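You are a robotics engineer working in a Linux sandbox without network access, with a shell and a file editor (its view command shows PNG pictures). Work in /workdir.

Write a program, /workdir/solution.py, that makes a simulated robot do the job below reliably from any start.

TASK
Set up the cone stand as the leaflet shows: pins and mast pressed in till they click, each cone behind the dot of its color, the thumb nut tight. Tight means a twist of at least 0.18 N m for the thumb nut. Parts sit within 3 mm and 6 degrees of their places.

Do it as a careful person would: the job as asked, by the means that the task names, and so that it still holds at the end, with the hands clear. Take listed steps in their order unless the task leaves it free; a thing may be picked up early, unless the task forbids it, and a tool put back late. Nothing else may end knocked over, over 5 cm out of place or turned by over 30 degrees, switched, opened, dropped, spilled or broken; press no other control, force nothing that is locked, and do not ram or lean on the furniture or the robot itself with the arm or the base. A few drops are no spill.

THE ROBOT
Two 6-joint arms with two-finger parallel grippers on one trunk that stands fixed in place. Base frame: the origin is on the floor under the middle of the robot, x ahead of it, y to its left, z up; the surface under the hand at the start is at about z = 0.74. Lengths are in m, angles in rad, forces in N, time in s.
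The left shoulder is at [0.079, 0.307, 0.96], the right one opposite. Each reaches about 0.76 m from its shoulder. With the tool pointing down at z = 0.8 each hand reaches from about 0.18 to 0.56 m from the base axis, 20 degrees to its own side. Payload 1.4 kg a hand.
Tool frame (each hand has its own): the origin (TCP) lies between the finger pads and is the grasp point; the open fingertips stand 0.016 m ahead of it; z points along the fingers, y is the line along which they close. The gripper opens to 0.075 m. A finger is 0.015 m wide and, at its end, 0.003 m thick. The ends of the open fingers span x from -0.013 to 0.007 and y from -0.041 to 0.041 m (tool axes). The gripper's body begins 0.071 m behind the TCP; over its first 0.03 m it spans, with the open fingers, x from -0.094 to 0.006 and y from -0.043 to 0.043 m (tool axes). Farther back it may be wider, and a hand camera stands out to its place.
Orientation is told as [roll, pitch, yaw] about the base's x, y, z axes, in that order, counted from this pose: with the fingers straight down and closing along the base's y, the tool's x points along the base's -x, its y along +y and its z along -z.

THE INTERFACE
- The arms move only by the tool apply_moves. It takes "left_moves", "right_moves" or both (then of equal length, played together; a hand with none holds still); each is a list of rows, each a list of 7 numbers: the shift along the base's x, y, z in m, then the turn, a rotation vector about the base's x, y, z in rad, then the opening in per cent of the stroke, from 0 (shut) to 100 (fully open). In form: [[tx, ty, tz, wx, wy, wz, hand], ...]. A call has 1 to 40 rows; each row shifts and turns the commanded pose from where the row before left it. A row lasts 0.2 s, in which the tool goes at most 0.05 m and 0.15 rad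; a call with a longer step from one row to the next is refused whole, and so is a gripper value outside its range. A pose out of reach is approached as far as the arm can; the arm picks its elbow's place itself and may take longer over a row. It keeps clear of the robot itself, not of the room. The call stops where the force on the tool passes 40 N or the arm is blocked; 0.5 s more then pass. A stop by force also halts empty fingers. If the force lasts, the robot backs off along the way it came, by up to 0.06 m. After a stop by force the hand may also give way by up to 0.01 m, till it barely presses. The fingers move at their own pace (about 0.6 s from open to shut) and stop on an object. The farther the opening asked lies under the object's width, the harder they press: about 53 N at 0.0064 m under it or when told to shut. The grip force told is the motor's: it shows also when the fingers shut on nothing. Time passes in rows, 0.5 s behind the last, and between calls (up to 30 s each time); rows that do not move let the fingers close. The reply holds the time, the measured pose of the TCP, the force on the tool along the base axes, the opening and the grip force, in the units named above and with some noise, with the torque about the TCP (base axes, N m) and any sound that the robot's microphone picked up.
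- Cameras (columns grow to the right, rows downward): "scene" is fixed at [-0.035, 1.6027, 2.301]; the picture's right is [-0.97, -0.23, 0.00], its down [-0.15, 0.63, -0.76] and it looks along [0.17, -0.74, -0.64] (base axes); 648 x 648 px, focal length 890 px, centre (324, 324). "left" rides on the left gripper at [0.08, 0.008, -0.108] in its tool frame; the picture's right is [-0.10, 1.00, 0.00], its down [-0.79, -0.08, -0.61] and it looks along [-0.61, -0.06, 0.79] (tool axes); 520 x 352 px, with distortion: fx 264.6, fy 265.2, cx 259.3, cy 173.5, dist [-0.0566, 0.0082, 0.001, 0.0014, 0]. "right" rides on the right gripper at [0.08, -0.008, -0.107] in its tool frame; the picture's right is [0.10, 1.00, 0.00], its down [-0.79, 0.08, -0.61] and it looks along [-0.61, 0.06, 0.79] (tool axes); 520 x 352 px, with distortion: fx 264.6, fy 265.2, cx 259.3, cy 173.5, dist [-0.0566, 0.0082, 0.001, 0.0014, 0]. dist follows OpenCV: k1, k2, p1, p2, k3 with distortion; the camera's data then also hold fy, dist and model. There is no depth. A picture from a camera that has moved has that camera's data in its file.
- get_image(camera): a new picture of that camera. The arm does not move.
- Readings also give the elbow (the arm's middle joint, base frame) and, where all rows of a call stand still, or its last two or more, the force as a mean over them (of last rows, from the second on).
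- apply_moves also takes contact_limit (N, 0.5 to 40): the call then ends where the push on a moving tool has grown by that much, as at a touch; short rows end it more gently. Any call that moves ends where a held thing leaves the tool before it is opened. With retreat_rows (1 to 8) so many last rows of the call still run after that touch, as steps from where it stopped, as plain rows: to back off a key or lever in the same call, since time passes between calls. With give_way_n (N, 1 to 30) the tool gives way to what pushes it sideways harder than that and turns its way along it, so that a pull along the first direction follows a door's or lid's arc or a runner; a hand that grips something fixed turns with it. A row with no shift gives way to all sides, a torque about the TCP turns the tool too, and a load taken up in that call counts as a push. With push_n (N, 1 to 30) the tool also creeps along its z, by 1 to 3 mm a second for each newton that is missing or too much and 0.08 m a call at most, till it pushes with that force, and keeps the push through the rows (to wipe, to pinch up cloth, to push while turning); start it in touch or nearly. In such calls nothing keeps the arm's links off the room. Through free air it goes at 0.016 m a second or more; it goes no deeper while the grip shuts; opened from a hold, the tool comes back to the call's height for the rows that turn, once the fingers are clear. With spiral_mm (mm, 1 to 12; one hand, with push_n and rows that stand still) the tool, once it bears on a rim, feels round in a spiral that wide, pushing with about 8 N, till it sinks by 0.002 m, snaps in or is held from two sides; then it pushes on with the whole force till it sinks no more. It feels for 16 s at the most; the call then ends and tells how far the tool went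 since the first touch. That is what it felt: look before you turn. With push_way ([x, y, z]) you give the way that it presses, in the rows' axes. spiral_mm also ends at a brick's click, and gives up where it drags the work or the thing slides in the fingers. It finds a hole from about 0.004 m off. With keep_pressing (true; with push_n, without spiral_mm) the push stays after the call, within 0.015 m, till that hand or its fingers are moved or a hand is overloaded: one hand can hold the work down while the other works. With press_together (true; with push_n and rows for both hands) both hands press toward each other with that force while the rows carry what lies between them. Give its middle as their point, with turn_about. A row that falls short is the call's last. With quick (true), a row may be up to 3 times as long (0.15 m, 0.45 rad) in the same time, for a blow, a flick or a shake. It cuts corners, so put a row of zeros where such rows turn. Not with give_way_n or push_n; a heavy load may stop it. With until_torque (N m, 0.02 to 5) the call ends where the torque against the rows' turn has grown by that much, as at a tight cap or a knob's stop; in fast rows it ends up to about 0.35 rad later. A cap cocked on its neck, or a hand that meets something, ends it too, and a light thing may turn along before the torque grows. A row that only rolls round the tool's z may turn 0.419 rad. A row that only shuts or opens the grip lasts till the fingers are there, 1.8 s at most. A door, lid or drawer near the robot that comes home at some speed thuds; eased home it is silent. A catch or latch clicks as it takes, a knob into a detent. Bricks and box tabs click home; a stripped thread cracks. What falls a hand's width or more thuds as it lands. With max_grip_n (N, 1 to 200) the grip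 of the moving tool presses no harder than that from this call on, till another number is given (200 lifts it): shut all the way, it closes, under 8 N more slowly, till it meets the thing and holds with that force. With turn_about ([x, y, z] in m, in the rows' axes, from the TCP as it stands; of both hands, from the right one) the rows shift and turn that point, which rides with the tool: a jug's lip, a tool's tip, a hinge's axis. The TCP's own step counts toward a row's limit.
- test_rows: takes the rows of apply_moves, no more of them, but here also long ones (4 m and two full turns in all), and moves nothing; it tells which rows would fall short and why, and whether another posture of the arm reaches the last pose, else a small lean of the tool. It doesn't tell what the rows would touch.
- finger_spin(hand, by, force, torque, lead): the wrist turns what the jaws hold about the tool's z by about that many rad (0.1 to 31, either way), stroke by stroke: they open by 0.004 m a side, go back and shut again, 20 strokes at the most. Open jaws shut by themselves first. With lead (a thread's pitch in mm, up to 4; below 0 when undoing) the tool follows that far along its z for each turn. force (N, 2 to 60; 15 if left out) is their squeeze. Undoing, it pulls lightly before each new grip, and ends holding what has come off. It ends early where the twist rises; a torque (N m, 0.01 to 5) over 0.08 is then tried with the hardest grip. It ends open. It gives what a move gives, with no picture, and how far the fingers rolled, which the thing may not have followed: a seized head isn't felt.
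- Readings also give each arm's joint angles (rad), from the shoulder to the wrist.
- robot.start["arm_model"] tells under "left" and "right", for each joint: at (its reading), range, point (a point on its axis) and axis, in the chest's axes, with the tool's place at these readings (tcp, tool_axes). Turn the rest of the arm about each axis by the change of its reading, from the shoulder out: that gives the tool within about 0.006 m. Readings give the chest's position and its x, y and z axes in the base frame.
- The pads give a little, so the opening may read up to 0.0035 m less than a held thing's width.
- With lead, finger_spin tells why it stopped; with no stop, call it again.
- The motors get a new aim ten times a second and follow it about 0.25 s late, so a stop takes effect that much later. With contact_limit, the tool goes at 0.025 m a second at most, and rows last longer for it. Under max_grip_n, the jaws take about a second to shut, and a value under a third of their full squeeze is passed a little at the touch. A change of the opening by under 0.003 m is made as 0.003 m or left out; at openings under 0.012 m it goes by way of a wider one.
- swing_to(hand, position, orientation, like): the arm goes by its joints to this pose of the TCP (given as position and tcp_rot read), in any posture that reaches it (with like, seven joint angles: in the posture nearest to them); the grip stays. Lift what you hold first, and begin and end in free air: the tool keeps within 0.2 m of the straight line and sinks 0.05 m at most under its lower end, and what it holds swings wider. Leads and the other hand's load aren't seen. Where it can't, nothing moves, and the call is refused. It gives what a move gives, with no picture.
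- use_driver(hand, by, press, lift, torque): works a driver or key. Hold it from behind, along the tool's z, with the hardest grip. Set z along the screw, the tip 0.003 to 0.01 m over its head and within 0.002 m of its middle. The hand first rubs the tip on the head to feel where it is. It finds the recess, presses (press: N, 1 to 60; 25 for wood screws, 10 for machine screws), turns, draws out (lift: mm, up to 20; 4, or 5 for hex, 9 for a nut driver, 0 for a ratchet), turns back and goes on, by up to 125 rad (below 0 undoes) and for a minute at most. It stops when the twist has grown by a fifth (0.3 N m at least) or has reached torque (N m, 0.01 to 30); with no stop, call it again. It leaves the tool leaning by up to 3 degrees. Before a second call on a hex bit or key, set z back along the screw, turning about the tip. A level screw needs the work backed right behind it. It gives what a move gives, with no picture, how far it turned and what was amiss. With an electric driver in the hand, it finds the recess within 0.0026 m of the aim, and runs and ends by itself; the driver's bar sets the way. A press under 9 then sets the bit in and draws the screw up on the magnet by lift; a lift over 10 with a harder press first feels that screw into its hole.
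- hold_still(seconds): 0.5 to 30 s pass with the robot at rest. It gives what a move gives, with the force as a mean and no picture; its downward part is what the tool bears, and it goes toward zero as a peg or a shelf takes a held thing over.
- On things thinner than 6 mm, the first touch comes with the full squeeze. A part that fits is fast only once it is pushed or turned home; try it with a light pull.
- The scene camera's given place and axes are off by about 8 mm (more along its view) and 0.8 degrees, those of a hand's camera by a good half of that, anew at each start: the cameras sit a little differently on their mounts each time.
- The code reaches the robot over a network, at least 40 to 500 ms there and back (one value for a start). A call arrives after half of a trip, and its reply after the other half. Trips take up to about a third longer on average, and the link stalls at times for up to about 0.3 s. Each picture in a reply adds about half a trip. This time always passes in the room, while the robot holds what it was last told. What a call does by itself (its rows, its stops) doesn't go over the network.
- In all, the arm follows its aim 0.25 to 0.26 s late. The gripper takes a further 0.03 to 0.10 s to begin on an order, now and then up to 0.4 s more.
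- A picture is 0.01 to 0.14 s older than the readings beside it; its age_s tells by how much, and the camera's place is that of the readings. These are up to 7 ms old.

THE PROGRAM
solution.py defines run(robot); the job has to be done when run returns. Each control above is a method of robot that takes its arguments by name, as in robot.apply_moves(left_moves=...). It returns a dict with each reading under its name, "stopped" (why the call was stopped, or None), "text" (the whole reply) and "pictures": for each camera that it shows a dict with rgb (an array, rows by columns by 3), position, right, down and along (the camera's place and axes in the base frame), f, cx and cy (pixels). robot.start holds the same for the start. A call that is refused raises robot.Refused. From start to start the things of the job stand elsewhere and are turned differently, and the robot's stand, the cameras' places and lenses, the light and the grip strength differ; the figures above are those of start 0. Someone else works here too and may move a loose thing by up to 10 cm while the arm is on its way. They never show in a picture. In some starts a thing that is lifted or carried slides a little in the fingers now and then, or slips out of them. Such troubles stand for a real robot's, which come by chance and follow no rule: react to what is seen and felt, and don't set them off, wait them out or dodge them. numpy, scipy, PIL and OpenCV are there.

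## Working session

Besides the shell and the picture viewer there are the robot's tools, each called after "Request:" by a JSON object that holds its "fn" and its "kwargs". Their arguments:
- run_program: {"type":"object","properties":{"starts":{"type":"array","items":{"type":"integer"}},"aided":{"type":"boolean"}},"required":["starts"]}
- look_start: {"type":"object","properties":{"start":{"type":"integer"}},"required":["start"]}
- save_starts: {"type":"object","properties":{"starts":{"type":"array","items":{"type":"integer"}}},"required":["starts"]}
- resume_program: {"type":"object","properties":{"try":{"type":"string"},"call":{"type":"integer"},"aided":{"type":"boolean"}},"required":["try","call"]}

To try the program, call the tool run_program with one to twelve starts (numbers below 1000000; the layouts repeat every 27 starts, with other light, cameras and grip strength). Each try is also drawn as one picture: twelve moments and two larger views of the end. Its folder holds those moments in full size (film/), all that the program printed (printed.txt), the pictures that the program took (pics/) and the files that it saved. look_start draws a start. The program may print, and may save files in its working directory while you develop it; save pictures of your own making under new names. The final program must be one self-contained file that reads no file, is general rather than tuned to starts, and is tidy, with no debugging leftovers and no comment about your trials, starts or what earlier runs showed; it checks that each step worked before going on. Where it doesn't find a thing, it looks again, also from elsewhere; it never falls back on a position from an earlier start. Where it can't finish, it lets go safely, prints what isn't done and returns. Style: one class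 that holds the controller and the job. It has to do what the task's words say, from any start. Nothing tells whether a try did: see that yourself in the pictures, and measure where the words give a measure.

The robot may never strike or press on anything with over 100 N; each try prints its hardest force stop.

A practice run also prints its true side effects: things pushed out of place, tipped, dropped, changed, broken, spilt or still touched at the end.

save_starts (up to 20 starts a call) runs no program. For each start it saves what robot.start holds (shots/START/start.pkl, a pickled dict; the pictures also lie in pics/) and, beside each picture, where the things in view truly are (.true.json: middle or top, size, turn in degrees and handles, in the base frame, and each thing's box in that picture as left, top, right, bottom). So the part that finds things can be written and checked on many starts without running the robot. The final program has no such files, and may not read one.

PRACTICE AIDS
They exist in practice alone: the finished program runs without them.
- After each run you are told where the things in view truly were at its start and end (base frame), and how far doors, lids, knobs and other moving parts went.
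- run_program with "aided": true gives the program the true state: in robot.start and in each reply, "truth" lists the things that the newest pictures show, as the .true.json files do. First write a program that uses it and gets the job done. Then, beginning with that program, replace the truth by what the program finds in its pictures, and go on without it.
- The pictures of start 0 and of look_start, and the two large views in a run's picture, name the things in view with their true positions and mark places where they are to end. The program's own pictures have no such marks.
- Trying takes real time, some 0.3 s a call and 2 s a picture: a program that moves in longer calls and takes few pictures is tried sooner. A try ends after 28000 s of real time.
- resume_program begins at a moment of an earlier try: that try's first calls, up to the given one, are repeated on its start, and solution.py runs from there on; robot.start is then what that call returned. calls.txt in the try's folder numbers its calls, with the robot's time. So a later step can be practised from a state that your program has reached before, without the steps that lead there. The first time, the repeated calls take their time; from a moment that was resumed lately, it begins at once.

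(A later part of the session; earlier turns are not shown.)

```bash
cd /workdir && cat src/a_geo.py src/c_parts.py
```

```text
"""Sets up the cone stand: pins, holders, cones, mast, guide bar and thumb nut.

The arms' readings are off by millimetres and degrees, so the hand cameras do the measuring.
Each camera is first tied to its fingers, then both arms are calibrated on the stand's base, and
every part is found by fitting its outline to the edges in a picture.  Poses are 4 x 4 matrices.
"""
import functools
import itertools
import math
import re
from types import SimpleNamespace as Record

import cv2
import numpy as np
from scipy.linalg import block_diag
from scipy.ndimage import distance_transform_edt
from scipy.spatial.transform import Rotation

MM = 0.001
DEG = math.pi / 180
UP = np.array([0.0, 0.0, 1.0])
TABLE, TRAY, RIM = 0.74, 0.748, 0.755   # heights of the table, a tray's floor and its rim

# ------------------------------------------------------------------------------------ poses


def turn(vector):
    """Rotation matrix of a rotation vector."""
    return cv2.Rodrigues(np.asarray(vector, float))[0]


def turn_of(matrix):
    """Rotation vector of a rotation matrix."""
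    return Rotation.from_matrix(matrix[:3, :3]).as_rotvec()


def pose(position=(0, 0, 0), rotation=np.eye(3)):
    result = np.eye(4)
    result[:3, :3], result[:3, 3] = rotation, position
    return result


def shift(x=0.0, y=0.0, z=0.0):
    return pose((x, y, z))


def spin(angle):
    return pose(rotation=turn(UP * angle))


def on_table(x, y, yaw):
    return shift(x, y, TABLE) @ spin(yaw)


def nudge(step):
    """Pose of a six-vector: a shift and a rotation vector."""
    return pose(step[:3], turn(step[3:]))


def gap(start, end):
    """The six-vector that leads from one pose to another, in the first one's axes."""
    between = inverse(start) @ end
    return np.r_[between[:3, 3], turn_of(between)]


def inverse(frame):
    return pose(-frame[:3, 3] @ frame[:3, :3], frame[:3, :3].T)


def carry(frame, points):
    return np.asarray(points) @ frame[:3, :3].T + frame[:3, 3]


def place_of(frame):
    return frame[:3, 3]


def heading(frame):
    return math.atan2(frame[1, 0], frame[0, 0])


def tilt_of(frame):
    return math.acos(min(1.0, frame[2, 2]))


def wrap(angle, period=2 * math.pi):
    return (angle + period / 2) % period - period / 2


def norm(vectors):
    return np.linalg.norm(vectors, axis=-1)


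def unit(vectors):
    return vectors / (norm(vectors)[..., None] + 1e-12)


def skew(v):
    return np.array([[0, -v[2], v[1]], [v[2], 0, -v[0]], [-v[1], v[0], 0]])


def transport(frame):
    """Matrix that turns a six-vector in a frame's axes into one in its parent's axes."""
    rotation = frame[:3, :3]
    return np.block([[rotation, skew(frame[:3, 3]) @ rotation], [np.zeros((3, 3)), rotation]])


def spread(*sigmas):
    return np.diag(np.square(sigmas))


FINGERS_DOWN = np.diag([-1.0, 1.0, -1.0])


def hand_pose(position, yaw, lean):
    """Tool pose that faces along yaw, with the fingers leaning forward from straight down."""
    return pose(position, turn(UP * yaw) @ turn([0, -lean, 0]) @ FINGERS_DOWN)


# -------------------------------------------------------------------------------------- arm

SHOULDER_OUT, UPPER_ARM, FOREARM, WRIST = 0.02, 0.264, (0.245, 0.06), 0.074
WRIST_TO_TOOL = np.array([0.044, 0.0, 0.1663])
TOOL_AXES = np.array([[0, 0, 1.0], [0, 1, 0], [-1, 0, 0]])
JOINT_LOW = np.array([-2.0, -1.535, 0.035, -1.535, 0.035, -2.059])
JOINT_HIGH = np.array([2.0, 2.059, 3.054, 1.535, 3.106, 2.059])
JOINT_LAG = np.array([6, 13, 10, 10, 10, 8]) * 1e-3   # how far friction keeps each joint behind
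JOINT_STIFFNESS = np.array([80, 80, 80, 10, 10, 10.0])
# An arm's errors, and how large they may be: the joints' offsets, three joints' sag under the arm's
# weight, the tool's six-vector and the shoulder's shift.
ARM_ERRORS = np.r_[15, 20, 12, 50, 40, 50, 3, 3, 3, 2, 1, 3, 8, 4, 12, 30, 30, 30] * 1e-3


def shoulder(side):
    """Where the first joint's axis is; side is 1 for the right arm and -1 for the left."""
    return np.array([0.06, -0.3 * side, 0.96])


def rest_pose(side):
    return hand_pose((0.24, -0.45 * side, 1.03), -0.6 * side, 20 * DEG)


def forward(side, q):
    """Tool pose, joint places and joint axes for six joint angles."""
    first = turn((0, 0, side * q[0]))
    upper = first @ turn((0, q[1], 0))
    fore = upper @ turn((0, q[2] - math.pi / 2, 0))
    wrist = fore @ turn((0, q[3], 0))
    swung = wrist @ turn((0, 0, side * (math.pi / 2 - q[4])))
    tool = swung @ turn((side * q[5], 0, 0)) @ TOOL_AXES
    places = np.cumsum([shoulder(side), SHOULDER_OUT * first[:, 0], UPPER_ARM * upper[:, 2],
                        fore @ (FOREARM[0], 0, FOREARM[1]), WRIST * wrist[:, 0], 0 * UP], axis=0)
    axes = np.array([side * UP, *[first[:, 1]] * 3, -side * wrist[:, 2], side * swung[:, 0]])
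    return pose(places[5] + tool @ WRIST_TO_TOOL, tool), places, axes


def backward(side, tool):
    """Joint angles for a tool pose, or None if it is too far."""
    wrist = carry(tool, -WRIST_TO_TOOL) - shoulder(side)
    swing = math.atan2(wrist[1], wrist[0])
    m = turn((0, 0, -swing)) @ tool[:3, :3] @ TOOL_AXES.T
    pitch = math.atan2(-m[2, 0], m[0, 0])
    out = math.hypot(wrist[0], wrist[1]) - SHOULDER_OUT - WRIST * math.cos(pitch)
    up = wrist[2] + WRIST * math.sin(pitch)
    fore = math.hypot(*FOREARM)
    cosine = (out * out + up * up - UPPER_ARM ** 2 - fore ** 2) / (2 * UPPER_ARM * fore)
    if abs(cosine) > 1:
        return None
    bend = math.acos(cosine)
    q2 = math.atan2(out, up) - math.atan2(fore * math.sin(bend), UPPER_ARM + fore * cosine)
    q3 = bend + math.atan2(FOREARM[1], FOREARM[0])
    return np.array([side * swing, q2, q3, pitch - q2 - q3 + math.pi / 2,
                     math.pi / 2 - side * math.asin(max(-1.0, min(1.0, m[1, 0]))),
                     side * math.atan2(-m[1, 2], m[1, 1])])


def joint_room(q):
    """How far the joints are from their ends and the elbow from being stretched."""
    if q is None:
        return -1.0
    return min((q - JOINT_LOW).min(), (JOINT_HIGH - q).min(), (q[2] - 0.4) / 3)


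def lead_for(side, q, point, force):
    """How far the command must lead the soft joints for them to put a force on a point."""
    _, places, axes = forward(side, q)
    return (np.cross(point - places, force) * axes).sum(1) / JOINT_STIFFNESS


def weight_torques(q):
    """Rough torque of the arm's own weight on the shoulder, elbow and wrist."""
    fore = q[1] + q[2] - math.pi / 2
    wrist = 1.6 * math.cos(fore + q[3])
    elbow = wrist + 4.5 * math.cos(fore - 0.24)
    return np.array([elbow + 7.6 * math.sin(q[1]), elbow, wrist])


def joint_errors(errors, q):
    """True minus read joint angles."""
    return errors[:6] + np.r_[0, errors[6:9] * weight_torques(q), 0, 0]


def true_tool(side, errors, q):
    return pose(errors[15:]) @ forward(side, q + joint_errors(errors, q))[0] @ nudge(errors[9:15])


def arm_doubt(side):
    """The covariance of an arm's errors, given that straight ahead they move the TCP by little."""
    tool = hand_pose(shoulder(side) + (0.3, 0, -0.08), 0, 0)
    q = backward(side, tool)
    slopes = np.array([place_of(true_tool(side, 1e-5 * axis, q) - tool) for axis in np.eye(18)]) / 1e-5
    return np.linalg.inv(spread(*1 / ARM_ERRORS) + slopes @ slopes.T / (3 * MM) ** 2)


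def read_joints(side, errors, tool):
    """The joint readings at which the tool truly has this pose, or None."""
    true = backward(side, pose(-errors[15:]) @ tool @ inverse(nudge(errors[9:15])))
    if true is None:
        return None
    return true - joint_errors(errors, true - errors[:6])


# -------------------------------------------------------------------------------- clearance

FINGER_BALLS = 24


@functools.lru_cache(64)
def hand_balls(opening):
    """Balls (x, y, z, radius) in the tool frame that fill the fingers, gripper and camera."""
    finger = [(4, 1.5, 13, 3), (-4, 1.5, 13, 3), (3, 3, 0, 4), (-12, 3, 0, 4), (2, 5, -15, 6),
              (-25, 5, -15, 6), (-2, 9, -35, 10), (-22, 9, -35, 10), (-40, 7, -35, 8),
              (-6, 14, -58, 15), (-32, 14, -58, 15), (-58, 12, -58, 14)]
    balls = [(x, s * (y + opening / MM / 2), z, r) for x, y, z, r in finger for s in (-1, 1)]
    balls += [(x, y, -85, 20) for x in (-12, -44, -76) for y in (-28, 0, 28)]
    balls += [(-44, 0, -125, 35), (-44, 0, -165, 38), (-95, 0, -165, 35)]
    balls += [(x, 0, -118, 9) for x in (0, 20, 40, 60)] + [(88, 0, -118, 19)]
    return np.array(balls) * MM


def block(frame, half_x, half_y, radius, low, high):
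    """An upright obstacle with a rounded rectangle as its footprint."""
    return [*frame[:2, 3], heading(frame), half_x, half_y, radius, low, high]


def floor(height):
    return block(shift(0.6), 0.45, 1.2, 0.0, 0.6, height)


def clearance(balls, blocks):
    """Least distance from any of the balls to any of the blocks."""
    x, y, yaw, half_x, half_y, radius, low, high = np.asarray(blocks).T
    dx, dy, z = balls[:, :1] - x, balls[:, 1:2] - y, balls[:, 2:3]
    along = np.maximum(abs(dx * np.cos(yaw) + dy * np.sin(yaw)) - half_x, 0)
    across = np.maximum(abs(dy * np.cos(yaw) - dx * np.sin(yaw)) - half_y, 0)
    beside, above = np.hypot(along, across) - radius, np.maximum(low - z, z - high)
    outside = np.hypot(np.maximum(beside, 0), np.maximum(above, 0))
    return (outside + np.minimum(np.maximum(beside, above), 0) - balls[:, 3:]).min()


def apart(balls, others):
    """Least distance between two sets of balls."""
    return (norm(balls[:, None, :3] - others[:, :3]) - balls[:, 3:] - others[:, 3]).min()


def limb_balls(side, q):
    """Balls along the forearm and the hand, as wide as the robot keeps its arms apart."""
    flange, places, _ = forward(side, q)
    line = [*np.linspace(places[2], places[3], 7), *np.linspace(places[4], carry(flange, (-0.044, 0, -0.09)), 4)]
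    return np.c_[line, np.full(len(line), 0.075)]

# ------------------------------------------------------------------------------------ parts
# A part's frame lies in the middle of its underside, with z up; the bar runs along its y.

# The stacked convex pieces of each kind: half x, half y, lower and upper radius, low, high (mm).
SHAPES = {'pin': [(0, 0, 4, 4, 0, 12), (0, 0, 6, 6, 12, 79), (0, 0, 6, 4, 79, 82)],
          'mast': [(6, 6, 0, 0, 0, 169), (0, 0, 2.8, 2.8, 169, 190)],
          'holder': [(0, 0, 26.5, 26.5, 0, 3.7), (0, 0, 21.2, 17.6, 3.7, 30)],
          'cone': [(0, 0, 27.3, 20.4, 9, 75), (0, 0, 14.3, 14.3, 75, 86)],
          'bar': [(11, 122, 0, 0, 0, 16)],
          'nut': [(0, 0, 12.9, 12.9, 0, 15)],
          'rack': [(15, 115, 0, 0, 0, 16)],
          'block': [(20, 20, 0, 0, 0, 30)],
          'base': [(66, 146, 0, 0, 0, 21)],
          'socket': [(15, 15, 0, 0, 0, 24)]}
# Circles on a kind's top: y, radius (mm) and shade.
RINGS = {'pin': [(0, 4, -1)], 'holder': [(0, 6.7, 1)], 'cone': [(0, 11.9, 1)], 'nut': [(0, 3.4, 1)],
         'bar': [(y, 5, -1) for y in (-108, -36, 36, 108)] + [(0, 3.3, 1)]}
SHADES = {'holder': 1, 'nut': 1}
SUNK = {('pin', 'rack'): 11.9, ('pin', 'base'): 11.9, ('mast', 'rack'): 30, ('mast', 'base'): 24}
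RACK_SEATS = {'pin': [shift(0, y, 0.004) for y in (0.09, 0.03, -0.03, -0.09)], 'mast': [shift(0.08, 0.03)]}


def piece_corners(half_x, half_y, lower, upper, low, high):
    count = 32 if lower else 4
    angles = (np.arange(count) + 0.5) * 2 * math.pi / count
    out = np.c_[np.cos(angles), np.sin(angles)]
    return np.vstack([np.c_[np.sign(out) * (half_x, half_y) + radius * out, np.full(count, z)]
                      for radius, z in ((lower, low), (upper, high))]) * MM


def creases(piece, eye, spacing):
    """The edges between a box's top and its sides, where both faces show well from an eye."""
    middle, half = piece.mean(0), np.ptp(piece, axis=0) / 2
    corner, beyond = middle + np.sign(eye - middle) * half, abs(eye - middle) - half
    rows = []
    for along, across in ((0, 1), (1, 0)):
        if min(beyond[2] * half[across], beyond[across] * half[2]) > 0.75 * spacing * norm(corner - eye):
            end = corner - 2 * (corner - middle) * np.eye(3)[along]
            rows.append(line(corner, end, int(norm(np.cross(end - corner, unit(corner + end - 2 * eye))) / spacing)))
    return rows


def silhouette(kind):
    """The outline of a kind as seen from an eye: its rings, and its pieces' rims and creases."""
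    pieces = [piece_corners(*piece) for piece in SHAPES[kind]]
    top = SHAPES[kind][-1][-1] * MM

    def outline(eye):
        ahead = unit(UP * top / 2 - eye)
        across = unit(np.cross(ahead, (0.123, 0.456, 0.789)))
        spacing = norm(UP * top / 2 - eye) / 130

        def flat(points):
            return (points - eye) @ np.c_[np.cross(ahead, across), across] / np.maximum(
                (points - eye) @ ahead, 1e-3)[:, None]

        rims = [piece[cv2.convexHull(np.float32(100 * flat(piece)), returnPoints=False)[:, 0]]
                for piece in pieces]
        rings = [(np.array([0, y * MM, top]), radius * MM, shade) for y, radius, shade in RINGS.get(kind, ())
                 if eye[2] - top > 0.15 * norm(eye)]
        rows = [arc(centre, radius, int(5 * radius / spacing) + 1, shade) for centre, radius, shade in rings]
        rows += [row for piece in pieces if len(piece) == 8 for row in creases(piece, eye, spacing)]
        for rim in rims:
            edges = np.roll(rim, -1, 0) - rim
            lengths = norm(np.cross(edges, unit(rim - eye)))
            ends = np.cumsum(lengths)
            at = np.arange(spacing / 2, ends[-1], spacing)
            index = np.searchsorted(ends, at)
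            points = rim[index] + edges[index] * (1 - (ends[index] - at) / lengths[index])[:, None]
            free = np.minimum(ends[index] - at, at - ends[index] + lengths[index]) > (
                0.5 * spacing * (len(rim) < 9))
            for centre, radius, _ in rings:
                free &= norm(points - centre) > 1.05 * radius
            for other in rims:
                if other is not rim:
                    walls = unit(np.cross(other - eye, np.roll(other, -1, 0) - eye))
                    free &= ((points - eye) @ walls.T).max(1) > 0.4 * spacing
            rows.append(np.c_[points, unit(edges[index]), np.full(len(at), SHADES.get(kind, 0))][free])
        return np.vstack(rows)

    return outline


def filling(kind):
    """Balls (x, y, z, radius) that fill a kind."""
    balls = []
    for half_x, half_y, radius, _, low, high in SHAPES[kind]:
        size = min(half_x + radius, (high - low) / 2, 12)
        inner = piece_corners(max(half_x - size, 0), 0, max(radius - size, 1e-3), 0, 0, 0)[:32:4] / MM
        balls += [(x, y + along, z, size) for x, y, _ in np.unique(inner.round(1) + 0.0, axis=0)
                  for along in np.linspace(-1, 1, 1 + half_y // 10) * max(half_y - size, 0)
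                  for z in np.linspace(low + size, high - size, max(1, int((high - low) / size / 1.5)))]
    return np.array(balls) * MM


OUTLINES = {kind: silhouette(kind) for kind in SHAPES}
HULLS = {kind: np.vstack([piece_corners(*piece) for piece in SHAPES[kind]]) for kind in SHAPES}
BALLS = {kind: filling(kind) for kind in SHAPES}


class Part:
    """A thing of the job.  It lies loose, sits in a parent or is held by a hand."""

    def __init__(self, kind, colour=None, parent=None, seat=None):
        self.kind, self.colour, self.done = kind, colour, False
        self.frame, self.last = None, (0.4, 0.0, TABLE)    # no frame: it is lost
        self.parent, self.seat = parent, seat              # seat: its pose in the parent's frame
        self.place, self.moves, self.refits = None, 0, 0   # place: the one that it has gone into
        self.hand, self.grip = None, None                  # grip: its pose in the tool's frame
        self.hold, self.doubt = None, None                 # the grip without the arm's error, its covariance


def outline_of(part, sunk=None):
    """A part's outline without what is sunk in its parent."""
    sunk = SUNK.get((part.kind, part.parent and part.parent.kind), -1) * MM if sunk is None else sunk
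    return lambda eye: (lambda rows: rows[rows[:, 2] >= sunk])(OUTLINES[part.kind](eye))


def balls_at(frame, balls):
    return np.c_[carry(frame, balls[:, :3]), balls[:, 3]]


def blocks_of(part):
    if tilt_of(part.frame) > 40 * DEG:
        return [block(shift(x, y), 0, 0, radius, z - radius, z + radius)
                for x, y, z, radius in balls_at(part.frame, BALLS[part.kind])]
    blocks = []
    for half_x, half_y, radius, _, low, high in np.array(SHAPES[part.kind]) * MM:
        middle = part.frame @ shift(z=(low + high) / 2)
        rise = (high - low) / 2 + abs(middle[2, :2]) @ (half_x + radius, half_y + radius)
        blocks.append(block(middle, half_x, half_y, radius, middle[2, 3] - rise, middle[2, 3] + rise))
    return blocks


# ---------------------------------------------------------------------------------- finding

# Against the base's cream: log of red and of blue over green, tolerance, least and most green.
TINTS = {'dark': (-0.04, 0.12, 0.2, 0.0, 0.42), 'wood': (0.27, -0.12, 0.18, 0.1, 0.62),
         'teal': (-0.75, 0.1, 0.35, 0.2, 1.2), 'yellow': (0.24, -1.15, 0.55, 0.2, 1.0),
         'green': (-0.67, -0.44, 0.33, 0.15, 0.9), 'red': (1.15, 0.1, 0.6, 0.05, 0.6),
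         'blue': (-0.58, 0.6, 0.33, 0.1, 0.7)}
# For each kind: its tint, and the height, half x, half y and radius of its middle section (mm).
SECTIONS = {'holder': ('dark', 14, 0, 0, 20), 'nut': ('dark', 11, 0, 0, 11), 'cone': (None, 35, 0, 0, 22),
            'bar': ('teal', 15, 9, 120, 0), 'rack': ('wood', 16, 13, 113, 0)}
TRAY_HALF, CELL = 0.13, 0.004
CELLS = np.stack(np.meshgrid(np.arange(0.1, 0.86, CELL), np.arange(-0.76, 0.76, CELL), indexing='ij'), -1)


def tint_mask(shot, tint):
    red, blue, tolerance, least, most = TINTS[tint]
    r, g, b = np.moveaxis((shot.smooth + 1) / shot.hand.cream, 2, 0)
    near = np.hypot(np.log(r / g) - red, np.log(b / g) - blue) < tolerance
    return np.float32(near & (g > least) & (g < most))


def best_patches(layer, half_x, half_y, radius, yaws, count):
    """Poses on the table, best first, where a map of the cells shows a rounded rectangle."""
    size = int((math.hypot(half_x, half_y) + radius) / CELL) + 6
    x, y = np.mgrid[-size:size + 1, -size:size + 1] * CELL
    scores = []
    for yaw in yaws:
        out = np.hypot(np.maximum(abs(x * math.cos(yaw) + y * math.sin(yaw)) - half_x, 0),
                       np.maximum(abs(y * math.cos(yaw) - x * math.sin(yaw)) - half_y, 0)) - radius
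        inside, around = out <= 0, (out > 2 * CELL) & (out < 5 * CELL)
        scores.append(cv2.filter2D(np.float32(layer), -1, inside / inside.sum() - 0.6 * around / around.sum()))
    best, frames = np.max(scores, 0), []
    while len(frames) < count and best.max() > 0.25:
        i, j = np.unravel_index(best.argmax(), best.shape)
        frames.append(shift(*CELLS[i, j], TABLE + 4 * MM) @ spin(yaws[np.argmax([s[i, j] for s in scores])]))
        best[norm(CELLS - CELLS[i, j]) < 1.5 * (half_x + radius)] = 0
    return frames


def likely_places(views, kind, tint, count):
    """Upright poses, best first, where the views agree on a patch of the tint of the kind's size."""
    height, half_x, half_y, radius = np.array(SECTIONS[kind][1:]) * MM
    points = np.dstack([CELLS, np.full(CELLS.shape[:2], TABLE + height)])
    votes, sights = 0, 0
    for shot, hidden in views:
        pixels = project(shot, points)
        weight = in_view(shot, pixels, hidden) / norm(points - place_of(shot.camera)) ** 2
        votes, sights = votes + weight * sample(tint_mask(shot, tint), pixels), sights + weight
    return best_patches(votes / (sights + 0.3), half_x, half_y, radius, np.arange(-90, 90, 4 if half_y else 180) * DEG, count)


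def sight_of(shot, hidden, outline, frame):
    """How well an outline at a pose shows in a shot: its visible points times their share."""
    if carry(inverse(shot.camera), place_of(frame))[2] < 0.02:
        return 0.0
    seen = in_view(shot, trace(shot, frame, outline)[1], hidden)
    return seen.sum() * seen.mean()


def match(view, outline, frame, offsets, doubt):
    """Fits an outline in a view, starting at the best of the shifted poses."""
    start = best_shift([view], [frame], outline, offsets)
    return fit_outline(view, outline, start, doubt, (5, 4, 3, 2, 2))


def fuse(fits):
    """One pose from fits in several shots, whose cameras are each a little off."""
    fits = sorted(fits, key=lambda fit: -fit.share)
    best, information, pull = fits[0], 0, 0
    for fit in fits:
        if fit.share > 0.7 * best.share and norm(gap(best.frame, fit.frame)[:3]) < 0.02:
            lever = transport(inverse(fit.frame) @ fit.shot.camera)
            weight = np.linalg.inv(4 * fit.doubt + lever @ spread(*[0.002] * 3, *[0.01] * 3) @ lever.T)
            information, pull = information + weight, pull + weight @ gap(best.frame, fit.frame)
    return Record(frame=best.frame @ nudge(np.linalg.solve(information, pull)),
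                  share=np.mean([fit.share for fit in fits[:2]]))


def ground_colours(views):
    """The ground's brightness and warmth in each cell, as logarithms."""
    points = np.dstack([CELLS, np.full(CELLS.shape[:2], TRAY)])
    layers = []
    for shot, hidden in views:
        pixels = project(shot, points)
        red, green, blue = np.moveaxis(np.log((sample(shot.smooth, pixels) + 1) / shot.hand.cream), 2, 0)
        layers.append(np.ma.array([green, red - blue], mask=[~in_view(shot, pixels, hidden)] * 2))
    middle = np.ma.median(np.ma.stack(layers), 0)
    nearest = tuple(distance_transform_edt(np.ma.getmaskarray(middle[0]), return_indices=True)[1])
    return np.dstack([cv2.medianBlur(np.float32(layer.data[nearest]), 5) for layer in middle])


def ground_map(colours, base):
    """The trays' poses and, for each cell, whether it is bare table and whether it is in a tray."""
    around = carry(base, frame_lines(0 * UP, 0.095, 0.16, (20, 10))[:, :3])
    light, warmth = np.moveaxis(colours - np.median(on_map(colours, around), 0), 2, 0)
    trays = best_patches(warmth < -0.18, TRAY_HALF, TRAY_HALF, 0, np.arange(-30, 31) * DEG, 2)
    points = np.dstack([CELLS, np.zeros(CELLS.shape[:2])])
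    out = np.min([np.ones(light.shape)] + [abs(carry(inverse(tray), points)[..., :2]).max(-1) - TRAY_HALF
                                           for tray in trays], 0)
    alike, steps = np.exp(-(light / 0.4) ** 2 - (warmth / 0.1) ** 2), []
    for slope in np.linspace(-0.2, 0.2, 41):
        depth = CELLS[..., 0] + slope * CELLS[..., 1]
        for edge in np.arange(0.13, base[0, 3] - 0.04, CELL):
            band = (abs(depth - edge) < 4 * CELL) & (abs(CELLS[..., 1]) < 0.5) & (out > 0.01)
            steps.append(((alike[band] - 0.4) @ np.sign(depth[band] - edge), slope, edge))
    _, slope, edge = max(steps)
    bare = (abs(warmth) < 0.075) & (CELLS[..., 0] + slope * CELLS[..., 1] > edge) & (out > 0.008)
    return trays, bare, out < 0


def rim_blocks(tray):
    return [block(tray @ spin(k * math.pi / 2) @ shift(TRAY_HALF + 2 * MM), 2 * MM, TRAY_HALF, 0, TABLE, RIM)
            for k in range(4)]


def on_map(layer, points):
    index = np.clip(np.round((points[:, :2] - CELLS[0, 0]) / CELL), 0, np.array(layer.shape[:2]) - 1).astype(int)
    return layer[index[:, 0], index[:, 1]]


def clutter_blocks(known, behind):
    """Blocks along the rims of whatever hides the ground behind a line, such as the leaflet."""
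    unknown = cv2.morphologyEx(np.uint8(~known), cv2.MORPH_OPEN, np.ones((9, 9), np.uint8))
    inner = cv2.erode(unknown, np.ones((7, 7), np.uint8))
    rim = (inner > cv2.erode(inner, np.ones((13, 13), np.uint8))) & (CELLS[..., 0] > behind)
    return [block(shift(x, y), 0, 0, 0.02, TABLE, TABLE + 0.17) for x, y in CELLS[::6, ::6][rim[::6, ::6]]
            if math.hypot(x - 0.06, abs(y) - 0.3) < 0.8]


# ----------------------------------------------------------------------------------- grasps

def grip_spec(height, ahead, width, wide, lift, force, weight, leans, azimuths=range(0, 360, 15), turns=None):
    """How a kind is held.

    The pads' middle lies at a height on it and ahead of the TCP; the fingers open wide, close to
    its width and lift it (all in mm).  The first of the leans is the best.  The hand may face along
    the azimuths in its frame, and it fits its place at the turns (all in degrees).
    """
    return Record(height=height * MM, ahead=ahead * MM, width=width * MM, wide=wide * MM, lift=lift * MM,
                  force=force, weight=weight, leans=leans, azimuths=azimuths, turns=turns or azimuths)


GRIPS = {'pin': grip_spec(62, 0, 11.5, 38, 24, 60, 0.1, (25, 18, 32, 38, 44, 50)),
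         'holder': grip_spec(27, 0, 39, 54, 25, 30, 0.15, (12, 3, 20, 28, 35, 41, 46)),
         'cone': grip_spec(66, 0, 45, 66, 25, 20, 0.3, (15, 5, 23, 30, 36, 42, 48)),
         'mast': grip_spec(140, 0, 11.5, 38, 44, 60, 0.55, (18, 10, 25, 31, 37, 43, 49), range(0, 360, 90)),
         'bar': grip_spec(12, 9, 22, 36, 30, 40, 0.3, (15, 5, 23, 30, 35, 40, 44), (90, 270), (0, 180)),
         'nut': grip_spec(11.5, 9, 25, 42, 30, 28, 0.05, (20, 12, 26, 32, 38, 44)),
         'socket': grip_spec(17, 4, 30, 56, 0, 50, 0.0, (20, 10, 28, 35, 41, 47), (0,))}
HOVER = 0.012
# Where a part is tried, one after the other, against where it should fit: x, y (mm) and yaw (degrees).
PECKS = np.array([(0, 0, 0), (0, 0, 0), (0, 0, 0), (0.9, 0, 1.5), (-0.9, 0, -1.5), (0, 0.9, 3), (0, -0.9, -3),
                  (1.2, 1.2, 0), (-1.2, -1.2, 2), (1.2, -1.2, -2), (-1.2, 1.2, 0)]) * (MM, MM, DEG)


def plain_grip(part, lean):
    """An upright part's pose in the frame of a tool that holds it with a lean (degrees)."""
    spec = GRIPS[part.kind]
    return inverse(hand_pose(UP * spec.height, spec.azimuths[0] * DEG, lean * DEG) @ shift(z=-spec.ahead))


def between_pads(part, grip):
    """A part's pose in the tool's frame after the closing pads have squared and centred it."""
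    height = shift(z=GRIPS[part.kind].height)
    point, up = carry(grip, place_of(height)) * (1, 0, 1), unit(grip[:3, 2] * (1, 0, 1))
    across = unit(np.cross(up, grip[:3, 0]))
    if SHAPES[part.kind][0][0]:
        across = max((0, 1, 0), (0, -1, 0), np.cross(up, (0, 1, 0)), np.cross(up, (0, -1, 0)), key=across.dot)
    return pose(point, np.c_[np.cross(across, up), across, up]) @ inverse(height)


def new_place(kind, parent, seat, entry=0, free=0, deep=0, lookouts=0, slack=3, colour=None):
    """Where a part goes: a seat in its parent's frame, or in the robot's for no parent.

    Counted from its seat up, the part first meets its counterpart at entry, stops sliding freely at
    free, and is safely in below deep.  The other hand watches from so many lookouts while it is
    lined up to within the slack (all in mm).
    """
    return Record(kind=kind, parent=parent, seat=seat, entry=entry * MM, free=free * MM, deep=deep * MM,
                  lookouts=lookouts, slack=slack * MM, colour=colour)


def place_frame(place):
    return place.seat if place.parent is None else place.parent.frame @ place.seat
```

```bash
cd /workdir && cat src/b_vis.py
```

```text
# --------------------------------------------------------------------------------- pictures

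def make_shot(picture, camera):
    """A picture with its lens, the camera's pose and the layers that the edge search uses."""
    rgb = np.ascontiguousarray(picture['rgb'])
    smooth = cv2.GaussianBlur(rgb.astype(np.float32), (0, 0), 0.8)
    logs = cv2.GaussianBlur(np.log(smooth + 15), (0, 0), 1.0)
    return Record(rgb=rgb, smooth=smooth, camera=camera, hidden=np.zeros(rgb.shape[:2], np.uint8),
                  slope_u=cv2.Sobel(logs, -1, 1, 0) / 8, slope_v=cv2.Sobel(logs, -1, 0, 1) / 8,
                  focal=np.array([picture['f'], picture.get('fy', picture['f'])]),
                  centre=np.array([picture['cx'], picture['cy']]),
                  lens=np.array(picture.get('dist', np.zeros(5)), float))


def project(shot, points):
    """Pixels of points; those far outside the view all land outside the picture."""
    local = carry(inverse(shot.camera), points)
    flat = np.clip(local[..., :2] / np.maximum(local[..., 2:], 1e-3), -1.6, 1.6)
    x, y = flat[..., 0], flat[..., 1]
    k1, k2, p1, p2, k3 = shot.lens
    r = x * x + y * y
    gain = 1 + r * (k1 + r * (k2 + r * k3))
    bent = np.stack([x * gain + 2 * p1 * x * y + p2 * (r + 2 * x * x),
                     y * gain + 2 * p2 * x * y + p1 * (r + 2 * y * y)], -1)
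    return bent * shot.focal + shot.centre


def rays(shot, pixels):
    matrix = np.array([[shot.focal[0], 0, shot.centre[0]], [0, shot.focal[1], shot.centre[1]],
                       [0, 0, 1]])
    flat = cv2.undistortPoints(np.reshape(pixels, (-1, 1, 2)).astype(float), matrix, shot.lens)
    return np.c_[flat[:, 0], np.ones(len(flat))] @ shot.camera[:3, :3].T


def on_level(shot, pixels, height):
    """Where the rays of pixels meet a level plane."""
    way, eye = rays(shot, pixels), place_of(shot.camera)
    return eye + way * (height - eye[2]) / np.minimum(way[:, 2:], -1e-3)


def sample(layer, pixels):
    grid = np.float32(pixels).reshape(-1, pixels.shape[-2], 2)
    values = cv2.remap(layer, grid, None, cv2.INTER_LINEAR)
    return values.reshape(pixels.shape[:-1] + layer.shape[2:])


def in_view(shot, pixels, hidden=None):
    hidden = shot.hidden if hidden is None else hidden
    size = np.array(hidden.shape[::-1])
    index = np.clip(np.round(pixels), 0, size - 1).astype(int)
    inside = ((pixels > 3) & (pixels < size - 4)).all(-1)
    return inside & (hidden[index[..., 1], index[..., 0]] == 0)


def cover(mask, shot, points, border=2):
    """Marks the convex hull of points in a mask."""
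    hull = cv2.convexHull(np.int32(np.round(project(shot, points))))
    cv2.fillConvexPoly(mask, hull, 1)
    cv2.polylines(mask, [hull], True, 1, 2 * border + 1)


# An outline is an array of rows (point, tangent, shade).  Seen from the camera, it runs
# counterclockwise round what it bounds; shade is 1 where that is darker than its surround,
# -1 where it is lighter and 0 where it may be either.

def line(start, end, count, shade=0):
    start, end = np.array(start, float), np.array(end, float)
    steps = (np.arange(count)[:, None] + 1) / (count + 1)
    return np.c_[start + steps * (end - start), np.tile([*unit(end - start), shade], (count, 1))]


def arc(centre, radius, count, shade=0, middle=0.0, half=math.pi):
    angles = middle + half * (2 * np.arange(count) + 1 - count) / count
    out = np.c_[np.cos(angles), np.sin(angles), np.zeros(count)]
    return np.c_[centre + radius * out, np.cross(UP, out), np.full(count, shade)]


def frame_lines(centre, half_x, half_y, counts, shade=0):
    corners = centre + np.array([[1, -1, 0], [1, 1, 0], [-1, 1, 0], [-1, -1, 0]]) * (half_x, half_y, 0)
    return np.vstack([line(corners[i], corners[(i + 1) % 4], counts[i % 2], shade) for i in range(4)])


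def trace(shot, frame, outline):
    """Points, pixels, outward normals and shades of an outline at a pose."""
    rows = outline(carry(inverse(frame), place_of(shot.camera)))
    points = carry(frame, rows[:, :3])
    pixels = project(shot, points)
    along = unit(project(shot, points + 1e-4 * rows[:, 3:6] @ frame[:3, :3].T) - pixels)
    return points, pixels, np.c_[-along[:, 1], along[:, 0]], rows[:, 6]


def edge_strength(shot, pixels, normals, shades):
    """0 to 1: how clearly an edge of the right direction and shade lies at each pixel."""
    du, dv = sample(shot.slope_u, pixels), sample(shot.slope_v, pixels)
    across = du * normals[:, :1] + dv * normals[:, 1:]
    along = dv * normals[:, :1] - du * normals[:, 1:]
    right_way = across.sum(-1) * shades >= 0
    return np.clip((norm(across) - 0.7 * norm(along)) * right_way / 0.08, 0, 1)


def best_shift(views, frames, outline, offsets):
    """The pose, among all shifted by the offsets, whose outline lies best on edges in the views."""
    def scores(frame, shot, hidden):
        points, _, normals, shades = trace(shot, frame, outline)
        pixels = project(shot, points + offsets[:, None])
        seen = in_view(shot, pixels, hidden)
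        return (edge_strength(shot, pixels, normals, shades) * seen).sum(1) / (
            0.7 * seen.sum(1) + 0.3 * seen.sum(1).max() + 1)

    table = np.array([sum(scores(frame, *view) for view in views) for frame in frames])
    row, column = np.unravel_index(table.argmax(), table.shape)
    return pose(offsets[column]) @ frames[row]


def grid(step, *reaches):
    axes = [np.arange(-round(reach / step), round(reach / step) + 1) * step for reach in reaches]
    return np.stack(np.meshgrid(*axes), -1).reshape(-1, len(reaches))


def find_edges(shot, pixels, normals, shades, reach):
    """Offset along each normal of the strongest edge within reach, and its contrast."""
    steps = np.arange(-reach - 1, reach + 1.01, 0.5)
    profile = sample(shot.smooth, pixels[:, None] + steps[:, None] * normals[:, None])
    rise = profile[:, 2:] - profile[:, :-2]
    height = norm(rise) * (rise.sum(-1) * shades[:, None] >= 0)
    steps = steps[1:-1]
    peak = (height[:, 1:-1] >= height[:, :-2]) & (height[:, 1:-1] >= height[:, 2:])
    best = (peak * height[:, 1:-1] / (1 + (steps[1:-1] / reach) ** 2)).argmax(1)
    rows = np.arange(len(pixels))
    before, top, after = height[rows, best], height[rows, best + 1], height[rows, best + 2]
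    offsets = steps[best + 1] + 0.25 * (before - after) / np.minimum(before - 2 * top + after, -1e-6)
    found = peak[rows, best]
    return np.where(found, offsets, 0), found * top / (profile[rows, best + 2].mean(-1) + 15)


def sighting(shot, hidden, outline, frame, lever=np.eye(6)):
    """An outline that should show at a pose in a shot; the lever turns the unknowns into its move."""
    return Record(shot=shot, hidden=hidden, outline=outline, frame=frame, lever=lever)


def adjust(sights, doubt, reaches=(5, 4, 3, 2, 2)):
    """Finds the unknowns that lay all sights' outlines on edges; doubt is their covariance before.

    Light and blur make things look a little wider or slimmer, so each sight's swell is fitted too.
    Returns the unknowns and their covariance.  Each sight is left with its fitted pose, the count of
    its points in view, and the number and the share of those that found an edge.
    """
    size = len(doubt)
    known = block_diag(np.linalg.inv(doubt), np.eye(len(sights)) / 0.6 ** 2)
    state = np.zeros(len(known))

    def misses(k, extra=0.0):
        sight = sights[k]
        frame = sight.frame @ nudge(sight.lever @ state[:size] + extra)
        return ((project(sight.shot, carry(frame, sight.points)) - sight.goals) * sight.normals).sum(1) + state[size + k]

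    for reach in reaches:
        for sight in sights:
            frame = sight.frame @ nudge(sight.lever @ state[:size])
            points, pixels, normals, shades = trace(sight.shot, frame, sight.outline)
            offsets, contrast = find_edges(sight.shot, pixels, normals, shades, reach)
            seen = in_view(sight.shot, pixels, sight.hidden)
            sight.points, sight.normals = carry(inverse(frame), points)[seen], normals[seen]
            sight.goals = (pixels + offsets[:, None] * normals)[seen]
            sight.trust = np.clip((contrast[seen] - 0.03) / 0.12, 0, 1)
        for _ in range(3):
            information, pull = known, known @ state
            for k, sight in enumerate(sights):
                miss = misses(k)
                slopes = np.zeros((len(state), len(miss)))
                slopes[:size] = sight.lever.T @ [(misses(k, 1e-5 * axis) - miss) / 1e-5 for axis in np.eye(6)]
                slopes[size + k] = 1
                weighted = slopes * sight.trust / (1 + (3 * miss / reach) ** 2) ** 2 / (0.6 ** 2 + CORR * len(miss))
                information, pull = information + weighted @ slopes.T, pull + weighted @ miss
            state = state - np.linalg.solve(information, pull)
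    for k, sight in enumerate(sights):
        sight.count, sight.hits = len(sight.trust), int(((abs(misses(k)) < 0.8) & (sight.trust > 0.15)).sum())
        sight.share, sight.frame = sight.hits / max(sight.count, 1), sight.frame @ nudge(sight.lever @ state[:size])
    return state[:size], np.linalg.inv(information)[:size, :size]


CORR = 0.0


def fit_outline(view, outline, start, doubt, reaches=(4, 3, 2, 2)):
    """Fits one outline in a view, which is a shot and the mask of what is hidden in it."""
    fit = sighting(*view, outline, start)
    fit.doubt = adjust([fit], doubt, reaches)[1]
    return fit


# ---------------------------------------------------------------------------------- gripper

# The open fingers' outline as the left camera sees it (mm, tool frame); the right is its mirror.
FINGER_CORNERS = np.array([
    (7.5, -66.3, -63.7), (7.0, -45.0, -11.6), (7.0, -40.2, 15.8), (6.0, -37.9, 16.3),
    (-6.0, -37.4, 15.0), (-60.5, -39.7, -52.4), (-67.2, 41.2, -46.7), (-6.0, 37.4, 14.3),
    (5.6, 37.9, 16.9), (6.9, 40.2, 16.1), (7.2, 45.0, -11.9), (7.2, 62.4, -53.4),
    (8.5, 2.8, -64.3), (7.9, 27.5, -63.9)]) * MM
FINGER_EDGES = [(0, 1, 10), (1, 2, 6), (2, 3, 2), (3, 4, 3), (4, 5, 14), (6, 7, 14), (7, 8, 3),
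                (8, 9, 2), (9, 10, 6), (10, 11, 10), (12, 13, 6)]
STROKE = 0.075


def finger_outline(side):
    corners = FINGER_CORNERS * (1, -side, 1)
    rows = np.vstack([line(corners[a], corners[b], count, 1) for a, b, count in FINGER_EDGES])
    rows[:, 3:6] *= side
    return lambda eye: rows


def gripper_pieces(opening):
    """Corners of convex pieces that together fill the gripper, in the tool frame."""
    tip = [(7, 0, 16.5), (7, 3, 16.5), (-6, 0, 15.5), (-6, 3, 15.5)]
    knee = [(7.5, 0, -12), (7.5, 8, -12), (-30, 0, -12), (-30, 5, -12)]
    root = [(8, 2, -53), (8, 28, -53), (8, 2, -75), (8, 30, -75), (-75, 2, -60), (-75, 30, -75)]
    pieces = [(np.array(piece) * MM + (0, opening / 2, 0)) * (1, s, 1)
              for piece in (tip + knee, knee + root) for s in (-1, 1)]
    wide = max(0.05, opening / 2 + 0.03)
    return pieces + [np.array([(x, y, z) for x in (0.009, -0.09) for y in (-wide, wide)
                               for z in (-0.062, -0.1)])]


# ------------------------------------------------------------------------------------- base
# Its frame lies on the table under its middle; x points away from the row of dots.

BASE_HALF = (0.066, 0.146)
BASE_TOP, SOCKET_TOP = 0.021, 0.045
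SLOTS = np.array([1.5, 0.5, -0.5, -1.5]) * 0.072
HOLES = np.array([(-0.016, y, BASE_TOP) for y in SLOTS])
DOTS = np.array([(-0.056, y, BASE_TOP) for y in SLOTS])
SOCKET = np.array([0.043, 0.0, SOCKET_TOP])
PLAIN = np.array([(x, y, BASE_TOP) for x in (-0.036, 0.005) for y in np.linspace(-0.13, 0.13, 9)])
BASE_EDGES = np.vstack([arc(hole, 4 * MM, 16, 1) for hole in HOLES]
                       + [arc(dot, 5.9 * MM, 20, 1) for dot in DOTS]
                       + [frame_lines(SOCKET, 6.3 * MM, 6.3 * MM, (5, 5), 1),
                          frame_lines(SOCKET, 14.9 * MM, 14.9 * MM, (6, 6)),
                          frame_lines(UP * BASE_TOP, *BASE_HALF, (30, 14))])
# How much red, green and blue a spot of each colour takes from the base's cream.
SPOTS = {'yellow': (0.05, 0.25, 0.97), 'green': (0.71, 0.37, 0.59), 'red': (0.2, 0.71, 0.68),
         'blue': (0.79, 0.59, 0.16), 'dark': (0.56, 0.57, 0.6)}


def base_outline(eye):
    return BASE_EDGES


def base_marks(shot):
    """Small spots on a light ground: their pixels, places and colour names."""
    low = shot.smooth.min(2)
    marks = []
    for size in (15, 41):
        kernel = cv2.getStructuringElement(cv2.MORPH_RECT, (size, size))
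        ground = cv2.morphologyEx(shot.smooth, cv2.MORPH_CLOSE, kernel)
        spots = np.uint8((low < 0.74 * ground.min(2)) & (shot.hidden == 0))
        count, labels, stats, middles = cv2.connectedComponentsWithStats(spots)
        for index in range(1, count):
            left, top, width, height, area = stats[index]
            if area < 6 or max(width, height) > 1.3 * size or area < 0.5 * width * height:
                continue
            place = on_level(shot, middles[index], TABLE + BASE_TOP)[0]
            depth = carry(inverse(shot.camera), place)[2]
            if not 4 * MM < max(width, height) * depth / shot.focal[0] < 22 * MM:
                continue
            u, v = np.round(middles[index]).astype(int)
            loss = unit(1 - shot.smooth[v, u] / (ground[v, u] + 1))
            name = min(SPOTS, key=lambda key: norm(loss - SPOTS[key]))
            if all(norm(mark.pixel - middles[index]) > 3 for mark in marks):
                marks.append(Record(pixel=middles[index], place=place, colour=name))
    return marks


def find_base(shot, colours=None):
    """The base's rough pose and its dots' colours from left to right, or None.

    With the colours known, two dots are enough; without them all four have to show.
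    """
    marks = base_marks(shot)
    dots = [mark for mark in marks if mark.colour != 'dark']
    if len(dots) < 2:
        return None
    places = np.array([complex(*mark.place[:2]) for mark in marks])
    model = np.array([complex(*point[:2]) for point in (*DOTS, *HOLES)])
    best = None
    for one in dots:
        for other in dots:
            slots = (0, 3) if colours is None else [colours.index(m.colour) for m in (one, other)]
            if slots[0] >= slots[1]:
                continue
            start, end = complex(*one.place[:2]), complex(*other.place[:2])
            factor = (end - start) / (model[slots[1]] - model[slots[0]])
            if not 0.8 < abs(factor) < 1.25 or abs(np.angle(factor)) > 60 * DEG:
                continue
            apart = abs((start + factor * (model - model[slots[0]]))[:, None] - places)
            match = [marks[row.argmin()] if row.min() < 8 * MM else None for row in apart]
            names = [mark and mark.colour for mark in match[:4]]
            if colours is None and set(names) != set(SPOTS) - {'dark'}:
                continue
            names = colours or names
            pairs = [(point, mark.pixel) for point, mark, name
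                     in zip((*DOTS, *HOLES), match, names + ['dark'] * 4) if mark and mark.colour == name]
            if best is None or len(pairs) > len(best[0]):
                middle = start - factor * model[slots[0]]
                best = pairs, shift(middle.real, middle.imag, TABLE) @ spin(np.angle(factor)), names
    if best is None:
        return None
    pairs, start, names = best
    points, pixels = map(np.array, zip(*pairs))
    frame, known = start, np.linalg.inv(spread(0.05, 0.05, 0.01, 0.04, 0.04, 0.3))
    for _ in range(6):
        miss = (project(shot, carry(frame, points)) - pixels).ravel()
        slopes = np.array([(project(shot, carry(frame @ nudge(1e-5 * axis), points)) - pixels).ravel()
                           - miss for axis in np.eye(6)]) / 1e-5
        frame = frame @ nudge(-np.linalg.solve(known + slopes @ slopes.T,
                                               slopes @ miss + known @ gap(start, frame)))
    return Record(frame=frame, colours=names, marks=len(pairs))
```

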